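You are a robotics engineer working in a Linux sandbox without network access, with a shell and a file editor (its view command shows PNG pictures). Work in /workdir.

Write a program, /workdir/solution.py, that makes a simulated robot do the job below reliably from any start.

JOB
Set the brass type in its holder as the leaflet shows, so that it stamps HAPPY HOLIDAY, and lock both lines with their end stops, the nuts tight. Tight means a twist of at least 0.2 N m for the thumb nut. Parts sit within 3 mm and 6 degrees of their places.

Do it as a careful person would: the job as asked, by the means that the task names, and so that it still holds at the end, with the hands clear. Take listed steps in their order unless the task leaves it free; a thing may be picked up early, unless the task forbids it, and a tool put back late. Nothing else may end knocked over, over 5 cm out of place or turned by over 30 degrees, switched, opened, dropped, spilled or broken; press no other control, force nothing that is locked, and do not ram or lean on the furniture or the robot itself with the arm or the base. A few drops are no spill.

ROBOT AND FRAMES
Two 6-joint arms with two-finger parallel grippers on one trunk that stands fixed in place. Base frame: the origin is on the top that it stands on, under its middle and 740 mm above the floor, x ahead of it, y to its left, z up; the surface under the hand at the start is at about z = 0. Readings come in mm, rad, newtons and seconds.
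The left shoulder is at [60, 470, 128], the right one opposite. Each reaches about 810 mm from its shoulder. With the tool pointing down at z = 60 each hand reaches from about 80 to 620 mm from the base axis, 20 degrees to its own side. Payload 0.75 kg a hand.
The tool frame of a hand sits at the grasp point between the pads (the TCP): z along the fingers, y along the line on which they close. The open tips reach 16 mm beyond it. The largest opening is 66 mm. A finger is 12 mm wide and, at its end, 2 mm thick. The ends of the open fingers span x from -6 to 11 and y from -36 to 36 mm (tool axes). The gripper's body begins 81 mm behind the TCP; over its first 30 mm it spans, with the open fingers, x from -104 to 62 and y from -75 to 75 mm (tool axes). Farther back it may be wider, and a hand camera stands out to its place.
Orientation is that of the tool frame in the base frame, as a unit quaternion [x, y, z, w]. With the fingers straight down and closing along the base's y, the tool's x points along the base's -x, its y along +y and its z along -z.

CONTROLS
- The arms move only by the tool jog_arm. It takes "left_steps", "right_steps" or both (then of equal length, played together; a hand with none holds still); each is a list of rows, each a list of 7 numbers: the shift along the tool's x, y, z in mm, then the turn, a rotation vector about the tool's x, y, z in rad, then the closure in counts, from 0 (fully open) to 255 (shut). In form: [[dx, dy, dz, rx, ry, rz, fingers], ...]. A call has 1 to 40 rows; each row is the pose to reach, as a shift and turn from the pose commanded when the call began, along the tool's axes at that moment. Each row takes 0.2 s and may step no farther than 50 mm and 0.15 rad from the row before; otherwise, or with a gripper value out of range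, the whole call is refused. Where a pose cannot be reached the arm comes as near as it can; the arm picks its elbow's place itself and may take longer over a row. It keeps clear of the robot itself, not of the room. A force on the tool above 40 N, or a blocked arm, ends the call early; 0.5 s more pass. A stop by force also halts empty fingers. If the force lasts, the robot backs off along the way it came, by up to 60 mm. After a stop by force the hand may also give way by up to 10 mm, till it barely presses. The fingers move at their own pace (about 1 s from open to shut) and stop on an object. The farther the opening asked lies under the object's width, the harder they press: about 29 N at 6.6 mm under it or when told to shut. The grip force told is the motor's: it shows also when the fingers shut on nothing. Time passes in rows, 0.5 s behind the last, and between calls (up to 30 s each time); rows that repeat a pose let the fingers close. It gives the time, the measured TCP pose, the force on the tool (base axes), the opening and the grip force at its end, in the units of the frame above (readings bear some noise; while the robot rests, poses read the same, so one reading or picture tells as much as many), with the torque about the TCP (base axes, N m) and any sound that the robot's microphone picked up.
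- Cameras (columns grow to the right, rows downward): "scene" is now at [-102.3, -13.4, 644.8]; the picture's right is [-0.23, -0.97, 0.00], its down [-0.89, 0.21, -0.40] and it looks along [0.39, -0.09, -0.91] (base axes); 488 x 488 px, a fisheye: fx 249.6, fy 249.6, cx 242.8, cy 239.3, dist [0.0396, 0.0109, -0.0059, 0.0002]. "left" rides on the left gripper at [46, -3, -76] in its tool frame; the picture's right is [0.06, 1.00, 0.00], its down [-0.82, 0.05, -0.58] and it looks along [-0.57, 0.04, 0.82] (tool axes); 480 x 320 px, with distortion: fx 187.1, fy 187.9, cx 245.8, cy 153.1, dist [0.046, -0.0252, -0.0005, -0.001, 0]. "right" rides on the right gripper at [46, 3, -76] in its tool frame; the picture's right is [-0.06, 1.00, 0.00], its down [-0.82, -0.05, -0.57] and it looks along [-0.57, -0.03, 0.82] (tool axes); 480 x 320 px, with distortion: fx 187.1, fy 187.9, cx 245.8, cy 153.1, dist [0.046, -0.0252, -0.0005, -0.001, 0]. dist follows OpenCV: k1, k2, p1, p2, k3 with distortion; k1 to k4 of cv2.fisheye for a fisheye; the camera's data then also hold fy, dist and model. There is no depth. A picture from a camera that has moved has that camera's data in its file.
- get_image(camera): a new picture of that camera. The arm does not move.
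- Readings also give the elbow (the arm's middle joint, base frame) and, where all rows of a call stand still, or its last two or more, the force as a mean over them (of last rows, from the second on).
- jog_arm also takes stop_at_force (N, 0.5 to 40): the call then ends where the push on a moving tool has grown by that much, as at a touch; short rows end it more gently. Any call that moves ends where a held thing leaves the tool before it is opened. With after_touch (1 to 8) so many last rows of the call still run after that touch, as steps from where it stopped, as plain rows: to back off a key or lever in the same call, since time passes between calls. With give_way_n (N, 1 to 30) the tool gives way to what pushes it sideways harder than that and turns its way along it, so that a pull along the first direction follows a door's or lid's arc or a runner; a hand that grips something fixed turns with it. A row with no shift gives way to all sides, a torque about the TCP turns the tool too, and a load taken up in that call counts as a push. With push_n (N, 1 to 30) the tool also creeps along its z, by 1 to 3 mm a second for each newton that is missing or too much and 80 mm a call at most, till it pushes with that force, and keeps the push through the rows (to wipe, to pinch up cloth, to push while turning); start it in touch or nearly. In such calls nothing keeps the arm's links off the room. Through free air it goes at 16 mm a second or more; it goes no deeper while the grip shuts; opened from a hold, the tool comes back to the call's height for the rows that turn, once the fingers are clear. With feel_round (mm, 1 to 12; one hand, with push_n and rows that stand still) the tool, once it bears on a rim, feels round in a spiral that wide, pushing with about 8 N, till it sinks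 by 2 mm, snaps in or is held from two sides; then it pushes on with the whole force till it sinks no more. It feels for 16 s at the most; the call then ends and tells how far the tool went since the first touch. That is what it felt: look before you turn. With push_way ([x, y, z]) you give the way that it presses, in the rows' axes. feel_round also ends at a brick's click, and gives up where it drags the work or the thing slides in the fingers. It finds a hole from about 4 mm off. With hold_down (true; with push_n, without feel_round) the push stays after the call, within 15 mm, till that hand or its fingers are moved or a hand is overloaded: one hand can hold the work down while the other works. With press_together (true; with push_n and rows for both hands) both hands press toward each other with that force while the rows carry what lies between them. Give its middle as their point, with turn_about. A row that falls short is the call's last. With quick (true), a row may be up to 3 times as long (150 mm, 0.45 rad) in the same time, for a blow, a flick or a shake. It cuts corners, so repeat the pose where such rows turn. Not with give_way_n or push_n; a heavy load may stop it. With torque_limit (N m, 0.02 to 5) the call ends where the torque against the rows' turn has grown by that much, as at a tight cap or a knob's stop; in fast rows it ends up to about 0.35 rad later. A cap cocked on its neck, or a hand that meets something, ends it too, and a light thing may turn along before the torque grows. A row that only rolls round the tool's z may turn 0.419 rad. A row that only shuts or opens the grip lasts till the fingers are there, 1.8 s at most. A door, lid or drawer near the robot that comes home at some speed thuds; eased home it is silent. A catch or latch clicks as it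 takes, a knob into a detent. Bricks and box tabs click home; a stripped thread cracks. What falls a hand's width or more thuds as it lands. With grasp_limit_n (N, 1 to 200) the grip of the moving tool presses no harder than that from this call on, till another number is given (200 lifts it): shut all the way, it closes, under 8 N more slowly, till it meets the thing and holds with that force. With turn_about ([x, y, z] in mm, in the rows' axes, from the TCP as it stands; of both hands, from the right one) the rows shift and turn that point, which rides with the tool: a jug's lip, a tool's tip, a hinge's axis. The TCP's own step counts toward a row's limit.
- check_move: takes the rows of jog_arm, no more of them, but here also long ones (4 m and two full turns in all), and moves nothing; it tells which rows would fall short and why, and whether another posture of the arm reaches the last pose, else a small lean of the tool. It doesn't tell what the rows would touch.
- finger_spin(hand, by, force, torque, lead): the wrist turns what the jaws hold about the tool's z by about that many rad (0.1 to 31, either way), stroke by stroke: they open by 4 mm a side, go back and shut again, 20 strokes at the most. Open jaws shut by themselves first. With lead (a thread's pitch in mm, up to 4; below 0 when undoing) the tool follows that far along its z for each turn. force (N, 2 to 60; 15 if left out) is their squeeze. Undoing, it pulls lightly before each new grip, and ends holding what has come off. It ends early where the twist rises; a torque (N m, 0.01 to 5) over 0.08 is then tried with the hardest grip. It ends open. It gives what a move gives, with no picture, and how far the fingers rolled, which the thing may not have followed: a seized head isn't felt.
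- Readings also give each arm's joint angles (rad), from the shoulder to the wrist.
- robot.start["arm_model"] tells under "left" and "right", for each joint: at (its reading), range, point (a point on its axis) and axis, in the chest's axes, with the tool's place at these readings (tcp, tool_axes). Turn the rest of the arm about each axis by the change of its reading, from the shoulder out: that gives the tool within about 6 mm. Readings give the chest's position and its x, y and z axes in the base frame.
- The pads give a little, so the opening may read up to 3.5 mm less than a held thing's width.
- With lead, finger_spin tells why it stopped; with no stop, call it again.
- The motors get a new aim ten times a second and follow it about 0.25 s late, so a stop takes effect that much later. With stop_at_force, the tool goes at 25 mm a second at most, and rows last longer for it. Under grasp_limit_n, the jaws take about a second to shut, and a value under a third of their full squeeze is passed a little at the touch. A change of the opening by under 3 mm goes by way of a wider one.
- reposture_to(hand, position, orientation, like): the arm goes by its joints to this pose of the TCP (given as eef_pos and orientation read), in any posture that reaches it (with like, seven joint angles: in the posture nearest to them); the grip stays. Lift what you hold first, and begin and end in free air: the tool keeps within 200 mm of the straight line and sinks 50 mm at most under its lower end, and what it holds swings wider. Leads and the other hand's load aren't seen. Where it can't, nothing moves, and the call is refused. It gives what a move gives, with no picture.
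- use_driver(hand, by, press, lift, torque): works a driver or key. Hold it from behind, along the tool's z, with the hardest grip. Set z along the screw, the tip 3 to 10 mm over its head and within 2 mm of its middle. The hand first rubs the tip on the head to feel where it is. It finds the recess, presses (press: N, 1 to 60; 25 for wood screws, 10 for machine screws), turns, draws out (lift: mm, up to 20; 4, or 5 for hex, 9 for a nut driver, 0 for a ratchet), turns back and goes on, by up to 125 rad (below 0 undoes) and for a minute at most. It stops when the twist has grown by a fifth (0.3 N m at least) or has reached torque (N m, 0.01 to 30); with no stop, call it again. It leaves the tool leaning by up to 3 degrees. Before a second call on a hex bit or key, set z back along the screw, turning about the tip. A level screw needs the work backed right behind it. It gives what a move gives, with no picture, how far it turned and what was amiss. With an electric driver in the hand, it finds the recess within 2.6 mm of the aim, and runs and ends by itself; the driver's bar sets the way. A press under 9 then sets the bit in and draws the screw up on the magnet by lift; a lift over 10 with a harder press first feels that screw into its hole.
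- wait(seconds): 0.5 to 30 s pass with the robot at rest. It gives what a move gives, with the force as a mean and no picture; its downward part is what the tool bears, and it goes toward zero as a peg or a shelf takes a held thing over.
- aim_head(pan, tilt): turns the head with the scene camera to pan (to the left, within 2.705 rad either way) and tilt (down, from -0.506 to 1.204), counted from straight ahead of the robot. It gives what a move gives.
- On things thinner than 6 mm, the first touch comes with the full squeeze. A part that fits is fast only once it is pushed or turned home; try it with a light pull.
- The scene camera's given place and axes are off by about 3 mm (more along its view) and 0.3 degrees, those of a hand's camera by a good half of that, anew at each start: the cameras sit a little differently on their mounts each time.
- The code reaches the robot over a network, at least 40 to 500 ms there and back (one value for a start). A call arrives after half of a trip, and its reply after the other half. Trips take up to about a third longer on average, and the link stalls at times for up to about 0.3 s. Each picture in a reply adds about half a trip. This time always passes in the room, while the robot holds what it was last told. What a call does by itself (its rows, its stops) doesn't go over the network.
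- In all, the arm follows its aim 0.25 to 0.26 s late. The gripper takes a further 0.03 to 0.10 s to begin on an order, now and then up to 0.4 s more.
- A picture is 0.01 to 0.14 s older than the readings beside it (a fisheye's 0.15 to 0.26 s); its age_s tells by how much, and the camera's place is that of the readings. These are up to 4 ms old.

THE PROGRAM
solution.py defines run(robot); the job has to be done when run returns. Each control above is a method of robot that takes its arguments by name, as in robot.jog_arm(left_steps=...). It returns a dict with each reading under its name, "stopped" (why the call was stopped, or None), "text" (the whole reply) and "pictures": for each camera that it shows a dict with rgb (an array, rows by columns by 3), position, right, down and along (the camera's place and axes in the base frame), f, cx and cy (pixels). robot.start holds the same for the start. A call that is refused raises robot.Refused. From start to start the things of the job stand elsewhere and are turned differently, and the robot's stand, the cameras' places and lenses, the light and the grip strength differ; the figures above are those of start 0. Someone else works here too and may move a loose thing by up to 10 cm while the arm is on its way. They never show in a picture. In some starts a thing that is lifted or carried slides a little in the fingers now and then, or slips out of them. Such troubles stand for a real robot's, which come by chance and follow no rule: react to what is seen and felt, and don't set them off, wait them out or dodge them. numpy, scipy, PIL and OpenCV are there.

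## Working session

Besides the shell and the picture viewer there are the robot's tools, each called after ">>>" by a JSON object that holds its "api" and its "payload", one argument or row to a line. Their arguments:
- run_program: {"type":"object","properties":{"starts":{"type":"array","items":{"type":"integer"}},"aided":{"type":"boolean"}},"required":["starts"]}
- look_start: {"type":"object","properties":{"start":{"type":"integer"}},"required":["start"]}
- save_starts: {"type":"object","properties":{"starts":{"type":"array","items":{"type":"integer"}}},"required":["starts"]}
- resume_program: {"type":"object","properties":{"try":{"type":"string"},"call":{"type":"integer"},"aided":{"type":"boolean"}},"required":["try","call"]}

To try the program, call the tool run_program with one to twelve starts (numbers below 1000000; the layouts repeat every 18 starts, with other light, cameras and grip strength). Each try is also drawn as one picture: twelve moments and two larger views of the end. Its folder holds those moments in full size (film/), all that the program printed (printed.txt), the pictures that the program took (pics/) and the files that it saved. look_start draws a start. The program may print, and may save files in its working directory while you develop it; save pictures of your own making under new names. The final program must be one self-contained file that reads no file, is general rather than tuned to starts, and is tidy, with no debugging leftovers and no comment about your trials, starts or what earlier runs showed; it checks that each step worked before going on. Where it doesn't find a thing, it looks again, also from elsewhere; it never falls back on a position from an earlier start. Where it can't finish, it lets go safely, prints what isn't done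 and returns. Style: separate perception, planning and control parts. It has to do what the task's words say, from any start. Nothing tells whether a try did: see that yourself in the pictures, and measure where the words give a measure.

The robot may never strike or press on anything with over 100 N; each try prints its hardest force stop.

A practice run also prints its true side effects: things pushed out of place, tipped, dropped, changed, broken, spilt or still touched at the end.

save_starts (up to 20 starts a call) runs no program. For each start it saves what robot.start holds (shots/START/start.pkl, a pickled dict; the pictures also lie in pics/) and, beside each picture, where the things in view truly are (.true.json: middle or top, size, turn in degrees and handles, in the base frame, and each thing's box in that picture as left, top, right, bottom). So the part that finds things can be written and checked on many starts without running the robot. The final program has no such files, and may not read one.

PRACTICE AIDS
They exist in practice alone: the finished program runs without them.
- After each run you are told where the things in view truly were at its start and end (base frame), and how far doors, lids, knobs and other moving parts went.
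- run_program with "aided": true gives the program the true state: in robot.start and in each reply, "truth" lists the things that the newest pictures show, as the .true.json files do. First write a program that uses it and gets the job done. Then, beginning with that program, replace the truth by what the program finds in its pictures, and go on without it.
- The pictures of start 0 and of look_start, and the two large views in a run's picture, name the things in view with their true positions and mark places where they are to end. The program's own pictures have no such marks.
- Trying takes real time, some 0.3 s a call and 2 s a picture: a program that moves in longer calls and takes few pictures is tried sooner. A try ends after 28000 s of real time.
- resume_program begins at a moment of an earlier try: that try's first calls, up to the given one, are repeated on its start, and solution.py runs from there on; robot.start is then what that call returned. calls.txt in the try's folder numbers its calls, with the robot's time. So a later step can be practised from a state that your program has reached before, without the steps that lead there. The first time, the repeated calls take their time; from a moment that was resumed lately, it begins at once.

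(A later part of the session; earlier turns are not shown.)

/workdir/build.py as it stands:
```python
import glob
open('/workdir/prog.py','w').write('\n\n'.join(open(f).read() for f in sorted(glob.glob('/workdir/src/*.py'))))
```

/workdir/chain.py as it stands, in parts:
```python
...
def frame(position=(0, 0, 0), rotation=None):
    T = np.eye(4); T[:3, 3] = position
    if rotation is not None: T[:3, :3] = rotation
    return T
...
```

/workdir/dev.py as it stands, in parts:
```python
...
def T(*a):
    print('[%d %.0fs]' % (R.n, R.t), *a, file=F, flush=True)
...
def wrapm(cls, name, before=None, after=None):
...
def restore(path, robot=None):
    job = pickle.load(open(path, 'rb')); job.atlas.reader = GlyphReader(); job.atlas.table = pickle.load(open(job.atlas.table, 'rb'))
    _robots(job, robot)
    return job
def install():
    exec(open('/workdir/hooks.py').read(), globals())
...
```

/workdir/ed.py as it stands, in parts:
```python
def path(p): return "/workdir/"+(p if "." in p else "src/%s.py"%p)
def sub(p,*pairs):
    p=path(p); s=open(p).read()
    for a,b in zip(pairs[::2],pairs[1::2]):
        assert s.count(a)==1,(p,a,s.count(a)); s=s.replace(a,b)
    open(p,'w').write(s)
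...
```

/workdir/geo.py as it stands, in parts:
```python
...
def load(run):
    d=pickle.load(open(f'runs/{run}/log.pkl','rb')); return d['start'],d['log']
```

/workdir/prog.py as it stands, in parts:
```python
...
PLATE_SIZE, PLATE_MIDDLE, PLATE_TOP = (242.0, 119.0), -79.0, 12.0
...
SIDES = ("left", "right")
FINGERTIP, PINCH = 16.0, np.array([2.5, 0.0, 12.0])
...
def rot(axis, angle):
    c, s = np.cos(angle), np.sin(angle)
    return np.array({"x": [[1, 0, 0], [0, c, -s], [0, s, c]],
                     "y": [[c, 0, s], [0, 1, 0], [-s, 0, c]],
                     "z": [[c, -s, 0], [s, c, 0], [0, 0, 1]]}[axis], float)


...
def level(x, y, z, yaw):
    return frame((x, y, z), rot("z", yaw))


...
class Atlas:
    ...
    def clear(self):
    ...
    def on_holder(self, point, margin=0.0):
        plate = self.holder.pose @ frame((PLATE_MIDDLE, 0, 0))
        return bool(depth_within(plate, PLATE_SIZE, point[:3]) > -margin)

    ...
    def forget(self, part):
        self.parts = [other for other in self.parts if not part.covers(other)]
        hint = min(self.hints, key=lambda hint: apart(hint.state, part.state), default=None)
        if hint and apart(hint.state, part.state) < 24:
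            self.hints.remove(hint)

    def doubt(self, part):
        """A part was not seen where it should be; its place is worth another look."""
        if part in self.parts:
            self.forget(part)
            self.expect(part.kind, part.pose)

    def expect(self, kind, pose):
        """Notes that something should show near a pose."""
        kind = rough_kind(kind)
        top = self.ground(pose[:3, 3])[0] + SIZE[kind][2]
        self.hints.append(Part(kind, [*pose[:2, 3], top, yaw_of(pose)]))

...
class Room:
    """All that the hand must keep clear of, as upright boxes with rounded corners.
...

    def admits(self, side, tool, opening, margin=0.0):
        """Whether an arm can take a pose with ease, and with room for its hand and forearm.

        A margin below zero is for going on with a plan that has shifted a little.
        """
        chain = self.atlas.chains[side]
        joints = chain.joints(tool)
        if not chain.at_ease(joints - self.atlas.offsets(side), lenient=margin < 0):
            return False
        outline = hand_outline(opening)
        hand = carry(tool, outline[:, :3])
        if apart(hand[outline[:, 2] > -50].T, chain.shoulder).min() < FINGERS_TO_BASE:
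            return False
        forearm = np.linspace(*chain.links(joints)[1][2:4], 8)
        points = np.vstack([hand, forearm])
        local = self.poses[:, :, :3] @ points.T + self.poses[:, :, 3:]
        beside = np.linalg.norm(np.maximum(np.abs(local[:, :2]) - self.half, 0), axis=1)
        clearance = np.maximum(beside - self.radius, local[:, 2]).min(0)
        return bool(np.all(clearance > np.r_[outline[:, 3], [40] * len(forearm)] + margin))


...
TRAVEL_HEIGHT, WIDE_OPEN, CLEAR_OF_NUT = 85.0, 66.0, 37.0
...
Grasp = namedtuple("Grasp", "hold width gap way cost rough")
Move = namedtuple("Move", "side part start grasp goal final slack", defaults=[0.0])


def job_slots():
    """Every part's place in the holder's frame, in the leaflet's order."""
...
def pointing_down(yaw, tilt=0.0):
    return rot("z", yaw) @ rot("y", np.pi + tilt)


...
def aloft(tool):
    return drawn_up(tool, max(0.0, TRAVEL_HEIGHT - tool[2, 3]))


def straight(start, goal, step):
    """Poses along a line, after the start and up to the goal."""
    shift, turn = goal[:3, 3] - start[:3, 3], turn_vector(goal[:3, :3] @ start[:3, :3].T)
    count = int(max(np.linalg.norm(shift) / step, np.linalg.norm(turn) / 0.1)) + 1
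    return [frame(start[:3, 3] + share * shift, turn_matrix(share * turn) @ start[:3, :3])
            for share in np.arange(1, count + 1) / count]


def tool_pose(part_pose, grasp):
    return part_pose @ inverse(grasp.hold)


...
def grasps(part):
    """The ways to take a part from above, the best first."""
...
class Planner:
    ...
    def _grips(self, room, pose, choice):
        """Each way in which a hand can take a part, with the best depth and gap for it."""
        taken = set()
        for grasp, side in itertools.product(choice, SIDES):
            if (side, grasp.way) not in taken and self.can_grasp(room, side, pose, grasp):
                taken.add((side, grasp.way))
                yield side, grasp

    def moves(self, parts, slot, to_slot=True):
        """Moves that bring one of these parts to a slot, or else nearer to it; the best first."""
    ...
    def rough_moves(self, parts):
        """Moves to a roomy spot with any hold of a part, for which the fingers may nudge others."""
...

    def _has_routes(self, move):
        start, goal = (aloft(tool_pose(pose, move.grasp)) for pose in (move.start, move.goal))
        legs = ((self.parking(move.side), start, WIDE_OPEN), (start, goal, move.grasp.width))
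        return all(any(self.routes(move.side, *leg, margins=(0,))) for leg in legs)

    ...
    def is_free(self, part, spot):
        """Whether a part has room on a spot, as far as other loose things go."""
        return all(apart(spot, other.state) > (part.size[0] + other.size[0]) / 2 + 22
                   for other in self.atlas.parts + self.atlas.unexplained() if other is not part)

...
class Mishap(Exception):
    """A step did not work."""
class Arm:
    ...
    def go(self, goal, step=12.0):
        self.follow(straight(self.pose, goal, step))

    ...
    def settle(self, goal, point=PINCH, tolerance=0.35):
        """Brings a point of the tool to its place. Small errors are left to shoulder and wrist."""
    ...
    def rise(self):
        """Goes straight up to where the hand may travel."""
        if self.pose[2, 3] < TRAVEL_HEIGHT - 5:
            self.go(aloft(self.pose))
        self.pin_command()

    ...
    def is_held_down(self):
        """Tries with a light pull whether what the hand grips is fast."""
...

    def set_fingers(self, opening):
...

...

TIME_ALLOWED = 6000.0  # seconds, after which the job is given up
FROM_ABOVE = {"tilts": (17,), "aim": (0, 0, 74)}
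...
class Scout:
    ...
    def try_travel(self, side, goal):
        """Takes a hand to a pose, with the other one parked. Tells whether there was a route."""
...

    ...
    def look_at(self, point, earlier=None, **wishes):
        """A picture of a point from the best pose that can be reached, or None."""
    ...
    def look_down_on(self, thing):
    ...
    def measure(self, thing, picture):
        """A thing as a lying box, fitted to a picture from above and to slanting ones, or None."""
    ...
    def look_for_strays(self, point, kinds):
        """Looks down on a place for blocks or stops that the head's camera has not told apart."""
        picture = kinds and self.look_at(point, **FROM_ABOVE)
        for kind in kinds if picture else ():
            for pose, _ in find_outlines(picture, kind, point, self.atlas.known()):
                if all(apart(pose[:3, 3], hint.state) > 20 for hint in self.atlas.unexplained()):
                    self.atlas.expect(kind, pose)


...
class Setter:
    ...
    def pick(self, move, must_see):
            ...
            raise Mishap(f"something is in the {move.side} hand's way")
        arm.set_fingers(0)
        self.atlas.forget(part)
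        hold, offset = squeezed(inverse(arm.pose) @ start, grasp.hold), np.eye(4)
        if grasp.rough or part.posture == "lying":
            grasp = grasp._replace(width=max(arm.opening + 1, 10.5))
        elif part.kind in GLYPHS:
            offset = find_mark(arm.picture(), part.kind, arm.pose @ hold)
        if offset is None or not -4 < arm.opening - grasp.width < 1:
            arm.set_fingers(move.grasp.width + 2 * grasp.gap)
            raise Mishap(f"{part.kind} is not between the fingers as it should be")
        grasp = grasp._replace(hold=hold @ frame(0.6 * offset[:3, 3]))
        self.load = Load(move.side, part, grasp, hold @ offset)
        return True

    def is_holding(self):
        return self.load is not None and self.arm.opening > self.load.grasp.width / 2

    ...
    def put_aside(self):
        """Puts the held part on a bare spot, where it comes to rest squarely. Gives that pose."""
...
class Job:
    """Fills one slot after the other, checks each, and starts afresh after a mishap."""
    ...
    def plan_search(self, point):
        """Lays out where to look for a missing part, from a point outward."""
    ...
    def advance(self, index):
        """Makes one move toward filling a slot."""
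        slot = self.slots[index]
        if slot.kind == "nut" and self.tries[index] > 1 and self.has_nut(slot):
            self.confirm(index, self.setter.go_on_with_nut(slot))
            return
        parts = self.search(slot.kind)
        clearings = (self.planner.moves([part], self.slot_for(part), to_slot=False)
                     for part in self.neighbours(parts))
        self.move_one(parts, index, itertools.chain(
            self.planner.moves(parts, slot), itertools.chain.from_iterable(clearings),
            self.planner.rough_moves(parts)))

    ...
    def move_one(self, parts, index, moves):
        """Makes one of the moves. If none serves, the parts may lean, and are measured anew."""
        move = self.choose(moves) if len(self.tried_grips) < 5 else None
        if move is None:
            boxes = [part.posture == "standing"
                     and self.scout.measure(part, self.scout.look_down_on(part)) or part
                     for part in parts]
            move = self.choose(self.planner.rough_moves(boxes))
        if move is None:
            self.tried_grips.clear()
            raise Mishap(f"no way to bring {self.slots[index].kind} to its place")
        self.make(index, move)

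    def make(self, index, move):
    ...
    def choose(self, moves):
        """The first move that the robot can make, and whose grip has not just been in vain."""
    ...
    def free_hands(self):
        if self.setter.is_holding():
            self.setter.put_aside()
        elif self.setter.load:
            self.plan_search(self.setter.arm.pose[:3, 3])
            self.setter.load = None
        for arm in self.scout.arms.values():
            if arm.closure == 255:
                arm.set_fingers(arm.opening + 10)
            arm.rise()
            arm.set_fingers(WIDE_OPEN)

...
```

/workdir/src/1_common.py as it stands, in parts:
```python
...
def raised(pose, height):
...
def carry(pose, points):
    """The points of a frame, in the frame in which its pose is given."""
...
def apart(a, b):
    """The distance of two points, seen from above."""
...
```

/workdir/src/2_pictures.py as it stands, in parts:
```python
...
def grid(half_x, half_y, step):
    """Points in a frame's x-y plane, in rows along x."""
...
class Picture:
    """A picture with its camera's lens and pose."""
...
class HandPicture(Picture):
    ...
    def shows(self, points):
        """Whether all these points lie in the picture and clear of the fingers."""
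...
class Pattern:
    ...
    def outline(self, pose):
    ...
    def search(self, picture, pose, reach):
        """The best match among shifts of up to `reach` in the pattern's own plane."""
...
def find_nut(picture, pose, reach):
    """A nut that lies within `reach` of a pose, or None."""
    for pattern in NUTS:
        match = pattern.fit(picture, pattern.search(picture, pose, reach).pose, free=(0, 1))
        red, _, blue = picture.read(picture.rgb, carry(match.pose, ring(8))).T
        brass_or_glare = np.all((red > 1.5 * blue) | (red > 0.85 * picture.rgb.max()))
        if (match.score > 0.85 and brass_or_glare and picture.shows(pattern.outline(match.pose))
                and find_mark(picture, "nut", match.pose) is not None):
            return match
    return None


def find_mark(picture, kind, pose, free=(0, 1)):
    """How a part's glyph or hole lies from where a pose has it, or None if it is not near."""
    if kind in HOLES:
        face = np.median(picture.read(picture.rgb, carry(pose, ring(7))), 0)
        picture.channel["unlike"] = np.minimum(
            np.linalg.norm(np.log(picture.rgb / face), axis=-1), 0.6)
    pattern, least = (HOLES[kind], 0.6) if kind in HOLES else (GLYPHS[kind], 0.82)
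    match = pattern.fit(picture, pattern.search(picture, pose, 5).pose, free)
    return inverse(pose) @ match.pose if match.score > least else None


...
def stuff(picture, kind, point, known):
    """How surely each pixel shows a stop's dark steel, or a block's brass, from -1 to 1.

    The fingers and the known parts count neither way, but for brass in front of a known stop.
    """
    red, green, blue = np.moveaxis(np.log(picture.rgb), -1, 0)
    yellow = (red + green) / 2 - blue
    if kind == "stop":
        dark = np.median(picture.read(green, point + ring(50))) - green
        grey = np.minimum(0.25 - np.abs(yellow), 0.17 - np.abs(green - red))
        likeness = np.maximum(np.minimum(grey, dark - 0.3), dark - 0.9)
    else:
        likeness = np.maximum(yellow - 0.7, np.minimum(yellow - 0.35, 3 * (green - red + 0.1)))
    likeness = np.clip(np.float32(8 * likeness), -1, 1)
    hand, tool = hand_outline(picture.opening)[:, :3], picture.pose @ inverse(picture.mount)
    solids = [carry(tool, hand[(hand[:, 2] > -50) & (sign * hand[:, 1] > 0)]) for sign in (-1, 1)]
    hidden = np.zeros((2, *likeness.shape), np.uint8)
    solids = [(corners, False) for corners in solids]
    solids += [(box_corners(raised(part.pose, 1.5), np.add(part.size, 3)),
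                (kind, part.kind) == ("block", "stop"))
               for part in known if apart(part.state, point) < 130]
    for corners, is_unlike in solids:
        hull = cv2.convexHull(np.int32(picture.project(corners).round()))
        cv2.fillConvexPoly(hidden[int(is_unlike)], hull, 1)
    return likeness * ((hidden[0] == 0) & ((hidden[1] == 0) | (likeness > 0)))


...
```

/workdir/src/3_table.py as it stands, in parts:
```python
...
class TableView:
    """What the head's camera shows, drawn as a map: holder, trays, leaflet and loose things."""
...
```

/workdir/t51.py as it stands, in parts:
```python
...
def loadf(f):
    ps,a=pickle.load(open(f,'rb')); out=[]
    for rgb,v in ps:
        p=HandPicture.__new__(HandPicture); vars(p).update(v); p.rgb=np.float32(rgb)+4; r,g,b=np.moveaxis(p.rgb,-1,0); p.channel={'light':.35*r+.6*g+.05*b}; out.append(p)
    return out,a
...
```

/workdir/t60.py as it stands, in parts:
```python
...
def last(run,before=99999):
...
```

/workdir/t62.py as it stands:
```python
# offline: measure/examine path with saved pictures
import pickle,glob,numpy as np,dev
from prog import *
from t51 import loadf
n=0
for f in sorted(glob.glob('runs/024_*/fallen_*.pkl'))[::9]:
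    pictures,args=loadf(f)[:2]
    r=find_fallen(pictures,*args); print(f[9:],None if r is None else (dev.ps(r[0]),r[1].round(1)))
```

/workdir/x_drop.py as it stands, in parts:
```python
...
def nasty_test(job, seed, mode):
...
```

```bash
cd /workdir && cat hooks.py | cut -c1-330; sed -n '/def slip_test/,/^def nasty/p' x_drop.py; cat ed.py
```

```text
def _adv(job, index):
    checkpoint(job, '%d %s' % (index, job.slots[index].kind))
wrapm(Job, 'advance', before=_adv)
wrapm(Job, 'start_afresh', before=lambda job: checkpoint(job, 'afresh'))
wrapm(Job, 'finish', before=lambda job: checkpoint(job, 'finish'))
def _held(ok, c, s, m, **k):
    if ok: T('  held opening', s.arm.opening, 'hold-plan', s.load.grasp.hold[:3, 3] - m.grasp.hold[:3, 3], d(s.load.grasp.hold[:3, :3] @ m.grasp.hold[:3, :3].T))
    else: T('  REPLAN')
wrapm(Setter, 'pick', before=lambda s, m, **k: T('pick', m.side, m.part.kind, m.part.posture, ps(m.start), 'way %.0f %.0f %.0f' % (m.grasp.way.turn, m.grasp.way.tilt, np.hypot(*m.grasp.way.shift)), 'gap', m.grasp.gap, 'ROUGH %d tips %.0f' % (m.slack, carry(tool_pose(m.start, m.grasp), (0, 0, 16))[2]) if m.grasp.rough else '', 'c
wrapm(Setter, 'put_aside', before=lambda s: T('ASIDE'))
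wrapm(Setter, 'insert', after=lambda r, c, *a: T('  inserted', r))
wrapm(Setter, 'tighten', after=lambda r, c, *a: T('  tight', r)); Setter.tighten = staticmethod(Setter.tighten)
wrapm(Scout, 'examine', after=lambda r, c, s, h: T('EXAMINE', h.state))
wrapm(Scout, 'view_table', after=lambda r, c, s: T('TABLE parts', ''.join(p.kind[0] for p in s.atlas.parts), 'unexplained', [(h.kind, h.state[:2].round()) for h in s.atlas.unexplained()] if s.atlas.parts else len(s.atlas.hints)))
wrapm(Job, 'prepare', after=lambda r, c, s: T('SURVEY parts', ''.join(sorted(p.kind[0] for p in s.atlas.parts)), 'unexplained', [(h.kind, h.state[:2].round()) for h in s.atlas.unexplained()]))
wrapm(Arm, 'settle', before=lambda a, goal, point=PINCH, tolerance=.35: (R.n, a.miss(goal, point)),
      after=lambda r, c, a, goal, point=PINCH, tolerance=.35: T('  settle', c[1], '->', a.miss(goal, point), d(goal[:3, :3] @ a.pose[:3, :3].T), 'n', R.n - c[0]))
wrapm(Arm, 'go', after=lambda r, c, a, goal, *x, **k: T('  go z %.1f miss(holder axes)' % goal[2, 3], a.miss(goal) @ a.atlas.holder.pose[:3, :3], d(goal[:3, :3] @ a.pose[:3, :3].T), 'F', R.last.get(a.side + '_contact_force'), 'op', a.opening) if goal[2, 3] < 84 else None)
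wrapm(Arm, 'roll', after=lambda r, c, a, angle, *x, **k: T('  roll %.2f' % angle, r if r is None else '%.2f' % r, 'q6 %.2f' % a.joints[5], carry(inverse(a.atlas.holder.pose), carry(a.pose, (0, 0, 12))), 'op', a.opening))
def _pic(p, c, a):
    T('  picture', a.side, ps(a.pose))
    pickle.dump((p.side, p.opening, p.pose, p.joints, a.pose), open('pic_%d.pkl' % R.n, 'wb'))
wrapm(Arm, 'picture', after=_pic)
wrapm(Atlas, 'absorb', after=lambda r, c, A, p, **k: T('  seen', ''.join(q.kind if len(q.kind) == 1 else '(%s)' % q.kind for q in r), 'parts', len(A.parts), 'unexpl', len(A.unexplained()), 'words', A.words_seen(p.side), 'off', np.degrees(A.offsets(p.side)), A.errors[p.side][6:9], 'holder', A.holder.state[:2], '%.2f' % np.degrees
_fit = Pattern.fit
def _pfit(s, *a, **k):
    m = _fit(s, *a, **k); Pattern.last = m.score; return m
Pattern.fit = _pfit
wrapm(prog, 'find_mark', after=lambda m, c, pic, kind, *a: T('  mark', kind, '%.2f' % Pattern.last, None if m is None else (m[:2, 3], '%.1f' % np.degrees(yaw_of(m)))))
wrapm(prog, 'find_stop', after=lambda m, c, pic, pose, reach, on_steel=False: on_steel and T('  mark stop-set', '%.2f' % Pattern.last, None if m is None else ((inverse(pose) @ m.pose)[:2, 3], '%.1f' % np.degrees(yaw_of(inverse(pose) @ m.pose)))))
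wrapm(prog, 'find_outlines', after=lambda r, c, pic, kind, *a: T('  blocks', [(kind, ps(p), s.round()) for p, s in r]))
def _fallen(r, c, *a):
    if r is None: return T('  FALLEN none')
    pose, size = r
    T('  FALLEN', len(a[0]), ps(pose), size.round(1), np.round([yellowness(a[0], pose @ level(0, 0, 0, q * np.pi / 2), size[[1, 0, 2]] if q % 2 else size) for q in range(4)], 2))
    pickle.dump(([(np.uint8(p.rgb - 4), {k: v for k, v in vars(p).items() if k not in ('rgb', 'channel')}) for p in a[0]], a[1:]), open('fallen_%d.pkl' % R.n, 'wb'))
wrapm(prog, 'find_fallen', after=_fallen)
_mi = Mishap.__init__
def _mishap(s, *a):
    _mi(s, *a); T('MISHAP', *a)
Mishap.__init__ = _mishap
START = int(os.getcwd().split('start')[-1])
_plan = json.load(open('/workdir/plan.json')).get(str(START))
if _plan: wrapm(Job, 'work', before=lambda job: exec(_plan, globals(), dict(job=job)))
exec(open('/workdir/x_drop.py').read(), globals())
wrapm(Arm, 'can_follow', after=lambda r, c, a, *p: None if r else T('  CANNOT', a.side, ps(p[-1][-1]), R.last['text'].split('(', 1)[-1][:60]))
wrapm(Scout, 'view_table', after=lambda r, c, s: R.truth and T('TRUTH', [(t['name'].split()[-1], t['centre'], t.get('tilt'), t.get('yaw')) for t in (R.truth if isinstance(R.truth, list) else R.truth['things']) if t.get('tilt')]))
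_att = Job.attempt
def _attempt(step, *a):
    def traced():
        try: step(*a)
        except Mishap: raise
        except Exception: T('MISHAP CRASH', traceback.format_exc()); raise
    return _att(traced)
Job.attempt = staticmethod(_attempt)
wrapm(Arm, 'is_held_down', after=lambda r, c, a: T('  inserted pull', r))
wrapm(Job, 'has_nut', after=lambda r, c, *a: T('  inserted has_nut', r))
def slip_test(job, seed, p=0.6, first=0, again=1):
    rng=np.random.default_rng(seed); prog.TIME_ALLOWED=20000
    if first: job.slots=job_slots()[first:]; job.tries=[0]*len(job.slots)
    left={i: again if rng.random()<p or s.kind in ('stop','nut') else 0 for i,s in enumerate(job.slots)}
    armed=[False]; play=Arm._play
    def picked(ok,c,*a,**k):
        i=job.open_slots()[0]
        armed[0]=bool(ok and left[i] and job.setter.load.part.kind==job.slots[i].kind and (a[1].final or rng.random()<.5))
    wrapm(Setter,'pick',after=picked)
    def _play(arm,commands):
        if not (armed[0] and job.setter.load and len(commands)>12): return play(arm,commands)
        armed[0]=False; left[job.open_slots()[0]]-=1
        k=int(rng.integers(6,12) if rng.random()<.65 else rng.integers(12,30)); k=min(k,len(commands)-3)
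        rows=arm._rows(commands[:k+3])
        while np.linalg.norm(rows[-1][3:6])>2.5 or any(np.linalg.norm(np.subtract(a[3:6],b[3:6]))>1 for a,b in zip(rows,rows[1:])): rows.pop()
        for r in rows[-3:]: r[6]=60
        rep=arm.robot.jog_arm(**{arm.side+'_steps':rows}); arm._note(rep); arm.command=commands[len(rows)-1]; arm.closure=60
        T('DROP',job.setter.load.part.kind,'row',len(rows)-3,ps(arm.pose))
        if not rep['stopped']: arm.set_fingers(0)
        arm.closure=255; arm.lose_command(); raise Mishap('test slip')
    Arm._play=_play

def nasty_test(job, seed, mode):
def path(p): return "/workdir/"+(p if "." in p else "src/%s.py"%p)
def sub(p,*pairs):
    p=path(p); s=open(p).read()
    for a,b in zip(pairs[::2],pairs[1::2]):
        assert s.count(a)==1,(p,a,s.count(a)); s=s.replace(a,b)
    open(p,'w').write(s)
def between(p,first,last,new):
    """Replaces from the start of `first` up to the start of `last`."""
    p=path(p); s=open(p).read(); assert s.count(first)==1,(first,s.count(first)); i=s.index(first); j=s.index(last,i+1) if last else len(s)
    open(p,'w').write(s[:i]+new+s[j:])
```

```bash
cd /workdir && cat > t64.py <<'E'
import pickle,glob,numpy as np,cv2
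from prog import *
from t51 import loadf
# colour of the table in hand pictures, per run and side; and of brass / wood
seen={}
for f in sorted(glob.glob('runs/02[45]_*/fallen_*.pkl')):
    ps,a=loadf(f)
    if a[0]!='block': continue
    for p in ps:
        r,g,b=np.moveaxis(np.log(p.rgb),-1,0); y=(r+g)/2-b
        tab=(g-r>0.3)&(p.rgb[...,1]>60)
        wood=cv2.erode(np.uint8((y>0.25)&(g-r<0.05)),np.ones((25,25)))>0
        br=(y>0.9)&(p.rgb[...,0]>90)
        d=seen.setdefault((f.split('/')[1],p.side),[[],[],[]])
        for L,m in zip(d,(tab,wood&(y<.8),br)):
            if m.sum()>(2500 if L is d[1] else 300): L.append((np.median(y[m]),np.median((g-r)[m])))
for k,d in seen.items():
    if d[1]: print(k,*[np.median(L,0).round(2) if L else None for L in d])
E
python3 t64.py; grep -n TABLE_COLOUR src/*.py
```

```text
('024_start66', 'left') [ 0.16  0.33] [ 0.53 -0.20] [ 1.04 -0.27]
('024_start66', 'right') [ 0.11  0.37] [ 0.50 -0.16] [ 1.01 -0.22]
('024_start67', 'left') [ 0.01  0.38] [ 0.39 -0.13] [ 0.95 -0.21]
('024_start67', 'right') [ 0.04  0.36] [ 0.42 -0.17] [ 0.98 -0.23]
('024_start68', 'left') [ 0.06  0.35] [ 0.43 -0.13] [ 1.01 -0.21]
('024_start69', 'left') [ 0.01  0.41] [ 0.40 -0.11] [ 1.25 -0.31]
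('024_start69', 'right') [ 0.03  0.39] [ 0.41 -0.12] [ 1.25 -0.28]
('024_start70', 'left') [ 0.14  0.33] [ 0.54 -0.22] [ 1.02 -0.28]
('024_start70', 'right') [ 0.15  0.32] [ 0.54 -0.23] [ 1.05 -0.30]
('024_start71', 'left') [-0.04  0.40] [ 0.35 -0.08] [ 1.20 -0.28]
('024_start71', 'right') [-0.06  0.43] [ 0.34 -0.07] [ 1.06 -0.20]
('024_start72', 'left') [ 0.05  0.39] [ 0.43 -0.14] [ 1.10 -0.26]
('024_start72', 'right') [ 0.10  0.34] [ 0.50 -0.20] [ 1.06 -0.31]
('024_start75', 'left') [ 0.07  0.37] [ 0.45 -0.15] [ 1.07 -0.21]
('025_start78', 'left') [ 0.05  0.39] [ 0.42 -0.13] [ 1.00 -0.22]
('025_start79', 'left') [ 0.14  0.33] [ 0.53 -0.21] [ 1.04 -0.29]
('025_start80', 'right') [ 0.09  0.34] [ 0.48 -0.19] [ 1.01 -0.26]
('025_start80', 'left') [ 0.05  0.36] [ 0.43 -0.15] [ 1.08 -0.29]
('025_start81', 'left') [ 0.13  0.36] [ 0.51 -0.16] [ 1.08 -0.24]
('025_start81', 'right') [ 0.15  0.36] [ 0.53 -0.17] [ 1.03 -0.23]
('025_start82', 'left') [-0.10  0.41] [ 0.29 -0.07] [ 1.13 -0.25]
('025_start83', 'left') [-0.00  0.39] [ 0.38 -0.09] [ 1.18 -0.25]
('025_start83', 'right') [-0.05  0.41] [ 0.33 -0.07] [ 1.01 -0.25]
('025_start84', 'left') [ 0.04  0.38] [ 0.43 -0.11] [ 0.97 -0.19]
('025_start84', 'right') [ 0.05  0.38] [ 0.42 -0.13] [ 0.99 -0.18]
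('025_start87', 'left') [ 0.10  0.35] [ 0.48 -0.17] [ 1.11 -0.22]
('025_start88', 'left') [-0.01  0.37] [ 0.35 -0.09] [ 1.01 -0.17]
src/2_pictures.py:5:TABLE_COLOUR = np.array([90, 150, 115], np.float32)
src/3_table.py:15:        rgb *= TABLE_COLOUR / np.median(rgb[near & (rgb[..., 1] > 1.2 * rgb[..., 0])], 0)
src/3_table.py:17:        self.light = green - np.log(TABLE_COLOUR[1])
```

```bash
cd /workdir && cat runs/02[0-4]_*/trace.txt | grep "mark stop-set" | grep -v None | awk '{printf "%.2f\n", int($5*25)/25}' | sort | uniq -c | tr '\n' ';'; sed -n 75,118p src/1_common.py; grep -n "on_steel\|STOPS" src/*.py
```

```text
      1 0.52;      3 0.56;      9 0.60;      9 0.64;     11 0.68;     10 0.72;     29 0.76;     13 0.80;      6 0.84;
def raised(pose, height):
    return frame((0, 0, height)) @ pose


def inverse(pose):
    return frame(-pose[:3, :3].T @ pose[:3, 3], pose[:3, :3].T)


def carry(pose, points):
    """The points of a frame, in the frame in which its pose is given."""
    return np.asarray(points, float) @ pose[:3, :3].T + pose[:3, 3]


def yaw_of(pose):
    return np.arctan2(pose[1, 0], pose[0, 0])


def wrap(angle, period=2 * np.pi):
    return (angle + period / 2) % period - period / 2


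def turn_vector(rotation):
    return Rotation.from_matrix(rotation).as_rotvec()


def turn_matrix(vector):
    return Rotation.from_rotvec(vector).as_matrix()


def apart(a, b):
    """The distance of two points, seen from above."""
    return np.hypot(a[0] - b[0], a[1] - b[1])


def from_arm_base(point):
    """How far a point is from the nearer arm's upright axis, and the direction away from that."""
    x, y = point[0] - 60, point[1] - np.copysign(470, point[1])
    return np.hypot(x, y), np.arctan2(y, x)


def is_beside_base(point):
    return from_arm_base(point)[0] < 170

src/2_pictures.py:280:STOPS = [Pattern("stop", (38.0, 13.5), channel, ground=1.0).fill(
src/2_pictures.py:352:def find_stop(picture, pose, reach, on_steel=False):
src/2_pictures.py:354:    pattern = STOPS[on_steel]
src/2_pictures.py:358:    good = match.score > (0.52 if on_steel else 0.78)
src/7_job.py:438:            match = find_stop(picture, pose, 3, on_steel=True)
```

```bash
cd /workdir && cp -r src src_bak7 && cat > e1.py <<'E'
from ed import *
sub('2_pictures',
'''    good = match.score > (0.52 if on_steel else 0.78)
''','''    good = match.score > (0.78 if not on_steel else 0.72 if reach > 5 else 0.52)
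''',
'''        if (match.score > 0.85 and brass_or_glare and picture.shows(pattern.outline(match.pose))
                and find_mark(picture, "nut", match.pose) is not None):
            return match
''','''        if match.score > 0.85 and brass_or_glare and picture.shows(pattern.outline(match.pose)):
            hole = find_mark(picture, "nut", match.pose, stricter=0.08)
            if hole is not None and apart(hole[:3, 3], (0, 0)) < 1.6:
                return match
''',
'def find_mark(picture, kind, pose, free=(0, 1)):','def find_mark(picture, kind, pose, free=(0, 1), stricter=0.0):',
'match.score > least else None','match.score > least + stricter else None',
'''    red, green, blue = np.moveaxis(np.log(picture.rgb), -1, 0)
    yellow = (red + green) / 2 - blue
    if kind''','''    table = picture.rgb[(picture.channel["colour"] > 0.25) & (picture.channel["light"] > 50)]
    balanced = picture.rgb * TABLE_UP_CLOSE / np.median([TABLE_UP_CLOSE, *table[::20]], 0)
    red, green, blue = np.moveaxis(np.log(balanced), -1, 0)
    yellow = (red + green) / 2 - blue
    if kind''',
'TABLE_COLOUR = np.array([90, 150, 115], np.float32)\n','TABLE_COLOUR = np.array([90, 150, 115], np.float32)\nTABLE_UP_CLOSE = np.array([106, 150, 116], np.float32)\n')
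sub('5_plan',
'''        points = np.vstack([hand, forearm])
        local = self.poses[:, :, :3] @ points.T + self.poses[:, :, 3:]
        beside = np.linalg.norm(np.maximum(np.abs(local[:, :2]) - self.half, 0), axis=1)
        clearance = np.maximum(beside - self.radius, local[:, 2]).min(0)
''','''        clearance = self.clearance(np.vstack([hand, forearm]))
''',
'''    def admits(self''','''    def clearance(self, points):
        local = self.poses[:, :, :3] @ points.T + self.poses[:, :, 3:]
        beside = np.linalg.norm(np.maximum(np.abs(local[:, :2]) - self.half, 0), axis=1)
        return np.maximum(beside - self.radius, local[:, 2]).min(0)

    def admits(self''',
'''slack", defaults=[0.0])
''','''slack", defaults=[0.0])
Push = namedtuple("Push", "side part start goal rest")
''',
'''    def _has_routes(self, move):''','''    def pushes(self, part):
        """Strokes of the shut fingers that shove a hemmed-in part to where it can be taken."""
        room, choice = Room(self.atlas, part), [each for each in grasps(part) if each.cost < 2.5
                                                and each.gap == 7 and each.way.tilt == 0]
        body = carry(raised(part.pose, 4 - part.size[2]),
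                     grid(part.size[0] / 2, part.size[1] / 2, 4).reshape(-1, 3))
        for length, turn in itertools.product((25, 50, 80), np.radians(range(0, 360, 15))):
            way = rot("z", part.state[3] + turn)[:, 0]
            passage = np.vstack([body + share * length * way for share in (0.25, 0.5, 0.75, 1)])
            if (room.clearance(passage).min() > min(room.clearance(body).min() - 2, 1)
                    and any(self._grips(room, frame(length * way) @ part.pose, choice))):
                yield from itertools.islice(self._strokes(room, part, length * way), 1)

    def _strokes(self, room, part, shift):
        """Ways to push a part by a shift, the lowest first."""
        way, whole_room = shift / np.linalg.norm(shift), Room(self.atlas)
        back = part.state[:3] - way * (np.abs(way @ part.pose[:3, :3]) @ part.size) / 2
        for depth, side, turn in itertools.product(np.linspace(part.size[2] - 4, 4, 3), SIDES,
                                                   np.radians((90, -90, 0, 180))):
            touching = frame(back + (0, 0, FINGERTIP - depth),
                             pointing_down(np.arctan2(way[1], way[0]) + turn))
            start, goal = frame(-15 * way) @ touching, frame(shift) @ touching
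            if whole_room.admits(side, start, 0) and all(
                    room.admits(side, pose, 0) for pose in straight(start, goal, 6)):
                yield Push(side, part, start, goal, frame(shift) @ part.pose)

    def _has_routes(self, move):''')
sub('7_job',
'TIME_ALLOWED = 6000.0','TIME_ALLOWED = 9000.0',
'''        """Looks down on a place for blocks or stops that the head's camera has not told apart."""
        picture = kinds and self.look_at(point, **FROM_ABOVE)
        for kind in kinds if picture else ():
''','''        """Looks down on a place for blocks or stops that are unknown, or taken for others."""
        picture = kinds and self.look_at(point, **FROM_ABOVE)
        if not picture:
            return
        self.atlas.doubt_unseen(picture, point)
        for kind in kinds:
''',
'''        if offset is None or not -4 < arm.opening - grasp.width < 1:
''','''        if (offset is None or not -4 < arm.opening - grasp.width < 1
                or grasp.rough and self.atlas.on_holder(part.state, 30) and arm.is_held_down()):
''',
'''    def is_holding(self):''','''    def push(self, push):
        """Shoves a part along with shut fingers. Tells whether the hand got there."""
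        arm = self.scout.arms[push.side]
        if not self.scout.try_travel(push.side, aloft(push.start)):
            return False
        arm.set_fingers(1)
        for pose in (raised(push.start, 20), push.start):
            arm.go(pose, 8)
            arm.settle(pose, tolerance=1.0)
        self.atlas.forget(push.part)
        self.atlas.expect(push.part.kind, push.rest)
        arm.go(push.goal, 4)
        arm.go(straight(push.goal, push.start, 8)[0])
        arm.rise()
        arm.set_fingers(WIDE_OPEN)
        return True

    def is_holding(self):''',
'''        """Makes one of the moves. If none serves, the parts may lean, and are measured anew."""
        move = self.choose(moves) if len(self.tried_grips) < 5 else None
        if move is None:
            boxes = [part.posture == "standing"
                     and self.scout.measure(part, self.scout.look_down_on(part)) or part
                     for part in parts]
            move = self.choose(self.planner.rough_moves(boxes))
        if move is None:
            self.tried_grips.clear()
            raise Mishap(f"no way to bring {self.slots[index].kind} to its place")
        self.make(index, move)
''','''        """Makes one of the moves. If none serves, the parts are measured anew, or else pushed."""
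        move = self.choose(moves) if len(self.tried_grips) < 4 else None
        if move is None and len(self.tried_grips) < 6:
            boxes = [part.posture == "standing"
                     and self.scout.measure(part, self.scout.look_down_on(part)) or part
                     for part in parts]
            move = self.choose(self.planner.rough_moves(boxes))
        if move:
            self.make(index, move)
            return
        self.tried_grips.clear()
        if not any(self.setter.push(push) for part in parts for push in self.planner.pushes(part)):
            raise Mishap(f"no way to bring {self.slots[index].kind} to its place")
''',
'''        parts = self.search(slot.kind)
        clearings''','''        parts = self.search(slot.kind)
        if not parts:
            self.plan_search(self.last_seen)
            raise Mishap(f"{slot.kind} is not to be found")
        clearings''',
'''        if self.setter.is_holding():
            self.setter.put_aside()
''','''        """Puts down what a hand holds, or lets go of it if it is caught, and raises both."""
        if self.setter.is_holding() and not self.setter.arm.is_held_down():
            self.setter.put_aside()
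''')
sub('4_atlas',
'''    def expect(self, kind, pose):''','''    def doubt_unseen(self, picture, point):
        """Doubts the standing parts round a point which a picture of it has not borne out."""
        seen = [sighting.mark for sighting in self.sightings if sighting.joints is picture.joints]
        for part in list(self.parts):
            if part.posture == "standing" and part not in seen and apart(part.state, point) < 80:
                self.doubt(part)

    def expect(self, kind, pose):''')
sub('hooks.py',"lambda m, c, pic, kind, *a: T('  mark'","lambda m, c, pic, kind, *a, **k: T('  mark'",
"wrapm(Setter, 'put_aside'","wrapm(Setter, 'push', after=lambda r, c, s, p: T('ASIDE push', r, p.side, p.part.kind, ps(p.part.pose), 'from', ps(p.start), 'to', ps(p.goal)))\nwrapm(Setter, 'put_aside'")
E
python3 e1.py && python3 build.py && sed -n '/^def grid/,/^def /p' src/*.py | head; cat > t65.py <<'E'
import time,dev
from t60 import *
for run,before in (('025_start86',9999),('025_start85',9999),('024_start66',9999),('024_start67',9999),('024_start71',9999),('024_start72',9999),('024_start68',9999),('024_start74',9999),('024_start75',9999)):
    try: job,n=last(run,before)
    except Exception as e: print(run,repr(e)); continue
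    A,P=job.atlas,job.planner
    for part in A.parts:
        if (part.kind=='stop' and run>'025') or part.posture=='lying':
            t=time.time(); ps=list(itertools.islice(P.pushes(part),2))
            print(run,n,part.kind,dev.ps(part.pose),np.round(part.size),'%.1fs'%(time.time()-t))
            for p in ps: print('    ',p.side,dev.ps(p.start),dev.ps(p.goal))
E
python3 t65.py
```

```text
def grid(half_x, half_y, step):
    """Points in a frame's x-y plane, in rows along x."""
    x, y = (np.arange(-round(half / step), round(half / step) + 1) * step
            for half in (half_x, half_y))
    return np.stack([*np.meshgrid(x, y), np.zeros((len(y), len(x)))], -1)


def rectangles(points, mask):
025_start86 FileNotFoundError(2, 'No such file or directory')
025_start85 FileNotFoundError(2, 'No such file or directory')
024_start71 1487 block [342.6 139.   12.6] yaw 24 [21. 20. 13.] 0.1s
     left [371.5 135.8  20. ] yaw -6 [331.7 140.2  20. ] yaw -6
     left [369.9 143.2  20. ] yaw 9 [330.4 137.1  20. ] yaw 9
024_start72 FileNotFoundError(2, 'No such file or directory')
024_start74 FileNotFoundError(2, 'No such file or directory')
024_start75 FileNotFoundError(2, 'No such file or directory')
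```

```bash
cd /workdir && python3 - <<'E'
from ed import *
sub('dev.py',"job.atlas.table = pickle.load(open(job.atlas.table, 'rb'))","job.atlas.table = pickle.load(open(job.atlas.table, 'rb')) if os.path.exists(job.atlas.table) else TableView(Picture(pickle.load(open(os.path.dirname(path) + '/start.pkl', 'rb'))['pictures']['scene']))")
E
python3 t65.py; df -h /workdir | tail -1; du -sh runs; python3 t62.py
```

```text
025_start86 701 stop [344.4 -42.    9.3] yaw 1 [70. 21. 10.] 0.3s
     right [394.4 -41.5  19.3] yaw 91 [329.4 -42.1  19.3] yaw 91
     right [394.4 -41.5  19.3] yaw 91 [299.4 -42.4  19.3] yaw 91
025_start86 701 stop [303.4 460.4   9.9] yaw 3 [70. 21. 10.] 0.2s
     left [254.4 444.6  21.9] yaw -162 [316.2 464.6  21.9] yaw -162
     left [353.3 463.   19.9] yaw 93 [288.4 459.6  19.9] yaw 93
025_start85 350 stop [225.1  -9.9   9.6] yaw 70 [70. 21. 10.] 0.0s
     left [207.7 -56.8  19.6] yaw -20 [221.6 -19.3  19.6] yaw -20
     left [220.3 -61.2  19.6] yaw -5 [224.  -21.4  19.6] yaw -5
025_start85 350 stop [302.4  11.8  23.8] yaw 21 [70. 21. 10.] 1.3s
025_start85 350 stop [303.   29.2  25. ] yaw 17 [70. 21. 10.] 1.3s
024_start71 1487 block [342.6 139.   12.6] yaw 24 [21. 20. 13.] 0.1s
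     left [371.5 135.8  20. ] yaw -6 [331.7 140.2  20. ] yaw -6
     left [369.9 143.2  20. ] yaw 9 [330.4 137.1  20. ] yaw 9
/dev/vda        252G   12G   70G  14% /
9.9G	runsTraceback (most recent call last):
  File "/workdir/t62.py", line 8, in <module>
    r=find_fallen(pictures,*args); print(f[9:],None if r is None else (dev.ps(r[0]),r[1].round(1)))
  File "/workdir/prog.py", line 705, in find_fallen
    pose, size = fit_box(pictures, kind, outline, floor, known)
                 ~~~~~~~^^^^^^^^^^^^^^^^^^^^^^^^^^^^^^^^^^^^^^^
  File "/workdir/prog.py", line 663, in fit_box
    row_sums = [np.cumsum(stuff(picture, kind, pose[:3, 3], known), 1) for picture in pictures]
                          ~~~~~^^^^^^^^^^^^^^^^^^^^^^^^^^^^^^^^^^^
  File "/workdir/prog.py", line 626, in stuff
    table = picture.rgb[(picture.channel["colour"] > 0.25) & (picture.channel["light"] > 50)]
                         ~~~~~~~~~~~~~~~^^^^^^^^^^
KeyError: 'colour'
```

```bash
cd /workdir && sed -i "s/p.channel={'light':.35\*r+.6\*g+.05\*b}/p.channel={'light':.35*r+.6*g+.05*b,'colour':np.minimum(np.log(g\/r),.4)}/" t51.py && python3 t62.py && cat > t66.py <<'E'
import glob,cv2,numpy as np,dev,importlib.util,sys
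from prog import *
from t51 import loadf
sp=importlib.util.spec_from_file_location('old','final_023.py'); old=importlib.util.module_from_spec(sp); sys.modules['old']=old; sp.loader.exec_module(old)
rows=[]
for f in ['runs/024_start71/fallen_831.pkl','runs/025_start84/fallen_311.pkl','runs/025_start81/fallen_461.pkl','runs/024_start72/fallen_913.pkl']:
    ps,a=loadf(f); p=ps[0]; pt=a[1][0][:3,3]
    m=[np.uint8(127+127*s(p,'block',pt,a[3]))[...,None].repeat(3,2) for s in (old.stuff,stuff)]
    rows.append(np.hstack([np.uint8(p.rgb-4)[...,::-1],*m])[:240])
cv2.imwrite('wb.png',cv2.resize(np.vstack(rows),None,fx=.8,fy=.8))
E
python3 t66.py
```

```text
start66/fallen_1016.pkl ('[ 417.90  265.50   17.40] yaw 11', array([ 20.40,  21.60,  17.40]))
start67/fallen_1048.pkl ('[ 319.50  196.70   16.40] yaw -70', array([ 20.80,  23.00,  13.90]))
start67/fallen_1469.pkl ('[ 319.80  196.70   16.30] yaw -69', array([ 20.50,  23.00,  13.80]))
start68/fallen_614.pkl ('[ 285.90   45.50   21.70] yaw -30', array([ 20.80,  18.10,  21.70]))
start69/fallen_972.pkl None
start71/fallen_1187.pkl ('[ 342.60  138.80   12.70] yaw 23', array([ 21.40,  21.30,  12.70]))
start71/fallen_831.pkl ('[ 342.50  138.90   12.90] yaw 23', array([ 21.40,  21.20,  12.90]))
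start72/fallen_1427.pkl ('[ 283.30  428.00   17.60] yaw -17', array([ 20.80,  21.00,  15.10]))
start72/fallen_913.pkl ('[ 283.20  428.10   17.70] yaw -18', array([ 20.60,  20.70,  15.20]))
start74/fallen_606.pkl ('[ 461.10   40.50   13.80] yaw -136', array([ 21.60,  22.20,  13.80]))
start75/fallen_473.pkl ('[ 363.40  170.10   34.50] yaw -179', array([ 12.40,  19.50,  19.50]))
start76/fallen_1463.pkl ('[ 174.40  129.90   19.90] yaw -60', array([ 68.90,  10.40,  19.90]))
start76/fallen_655.pkl ('[ 175.80  111.90   19.90] yaw -59', array([ 69.10,  10.60,  19.90]))
```

View /workdir/wb.png

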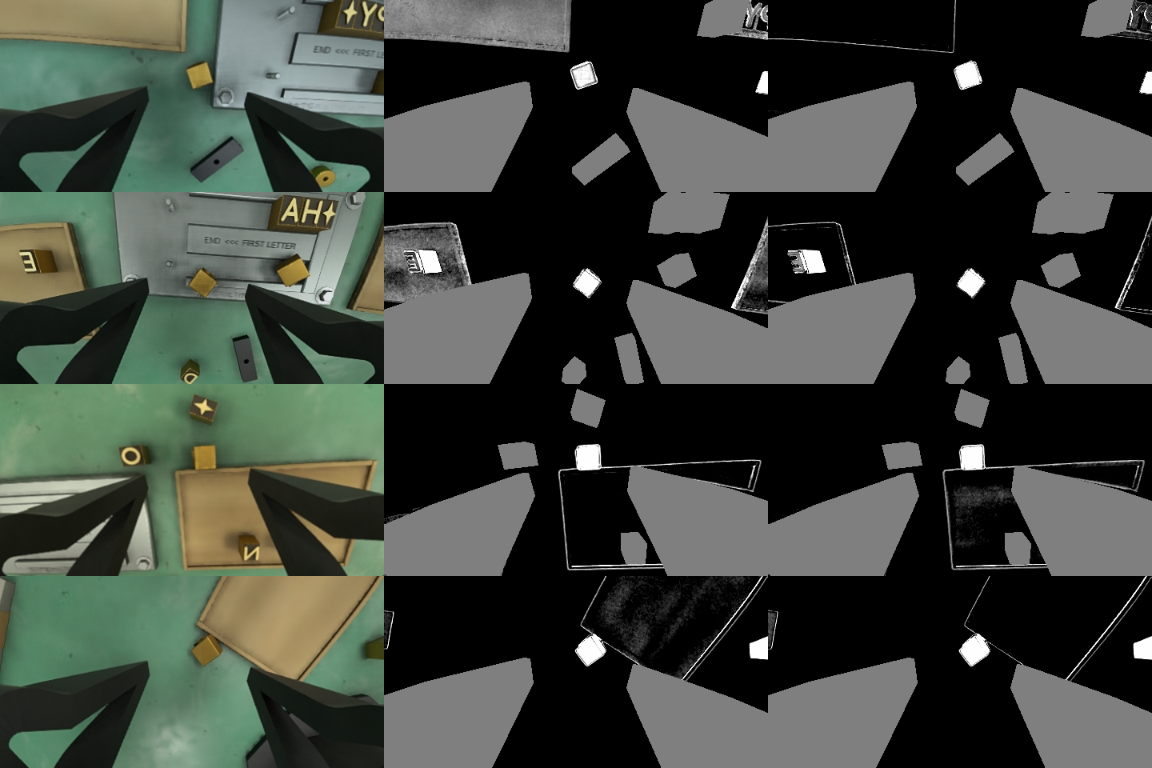

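```bash
cd /workdir && cat >> x_drop.py <<'E'

def rim_test(job, seed):
    rng=np.random.default_rng(seed); prog.TIME_ALLOWED=20000; Job.MOST_TRIES=11; A=job.atlas; full=job_slots()
    job.slots=full[:2]+full[7:9]+full[14:]; left=[0,0,0,2,0,3,0,1]; job.tries=[0]*len(job.slots)
    sp=Job.set_part
    def set_part(j,i,move):
        if not left[i]: return sp(j,i,move)
        left[i]-=1; job.tries[i]=0; arm=job.setter.arm; _,part,grasp,_=job.setter.load
        for k in range(200):
            pose,size=([(A.holder.pose@frame((PLATE_MIDDLE,0,0)),PLATE_SIZE)]+A.table.trays)[rng.integers(1+len(A.table.trays))]
            p=rng.uniform(-.3,.3,2)*size; k=rng.integers(2); p[k]=np.sign(p[k])*(size[k]/2+part.size[1]/2+1)
            rest=pose@level(*p,part.size[2]+13,(1-k)*np.pi/2+np.pi*rng.integers(2)+(rng.uniform(-.7,.7) if part.kind!='stop' else 0)); tool=tool_pose(rest,grasp); s=tool[:2,3]
            if Room(A).admits(move.side,tool,40,1) and job.planner.is_free(part,s) and apart(s,(0,0))>170 and apart(np.abs(s),(60,470))>230 and job.scout.try_travel(move.side,aloft(tool)): break
        arm.go(tool); arm.settle(tool); T('DROP',job.slots[i].kind,'rim',s); arm.set_fingers(40); arm.rise(); arm.set_fingers(0); raise Mishap('test slip')
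    Job.set_part=set_part
E
python3 - <<'E'
import json
p={str(s):"nasty_test(job,%d,'type')"%s for s in range(90,96)}
p.update({str(s):"nasty_test(job,%d,'hard')"%s for s in range(96,99)})
p.update({str(s):"rim_test(job,%d)"%s for s in range(99,102)})
json.dump(p,open('/workdir/plan.json','w'))
E
echo 3500 > cap.txt; python3 -c "import dev,io,os; dev.F=io.StringIO(); os.chdir('runs/021_start42'); dev.install()" && awk 'length>100' prog.py; python3 -m pyflakes prog.py 2>&1 | head
```

```text
python3.13: No module named pyflakes
```

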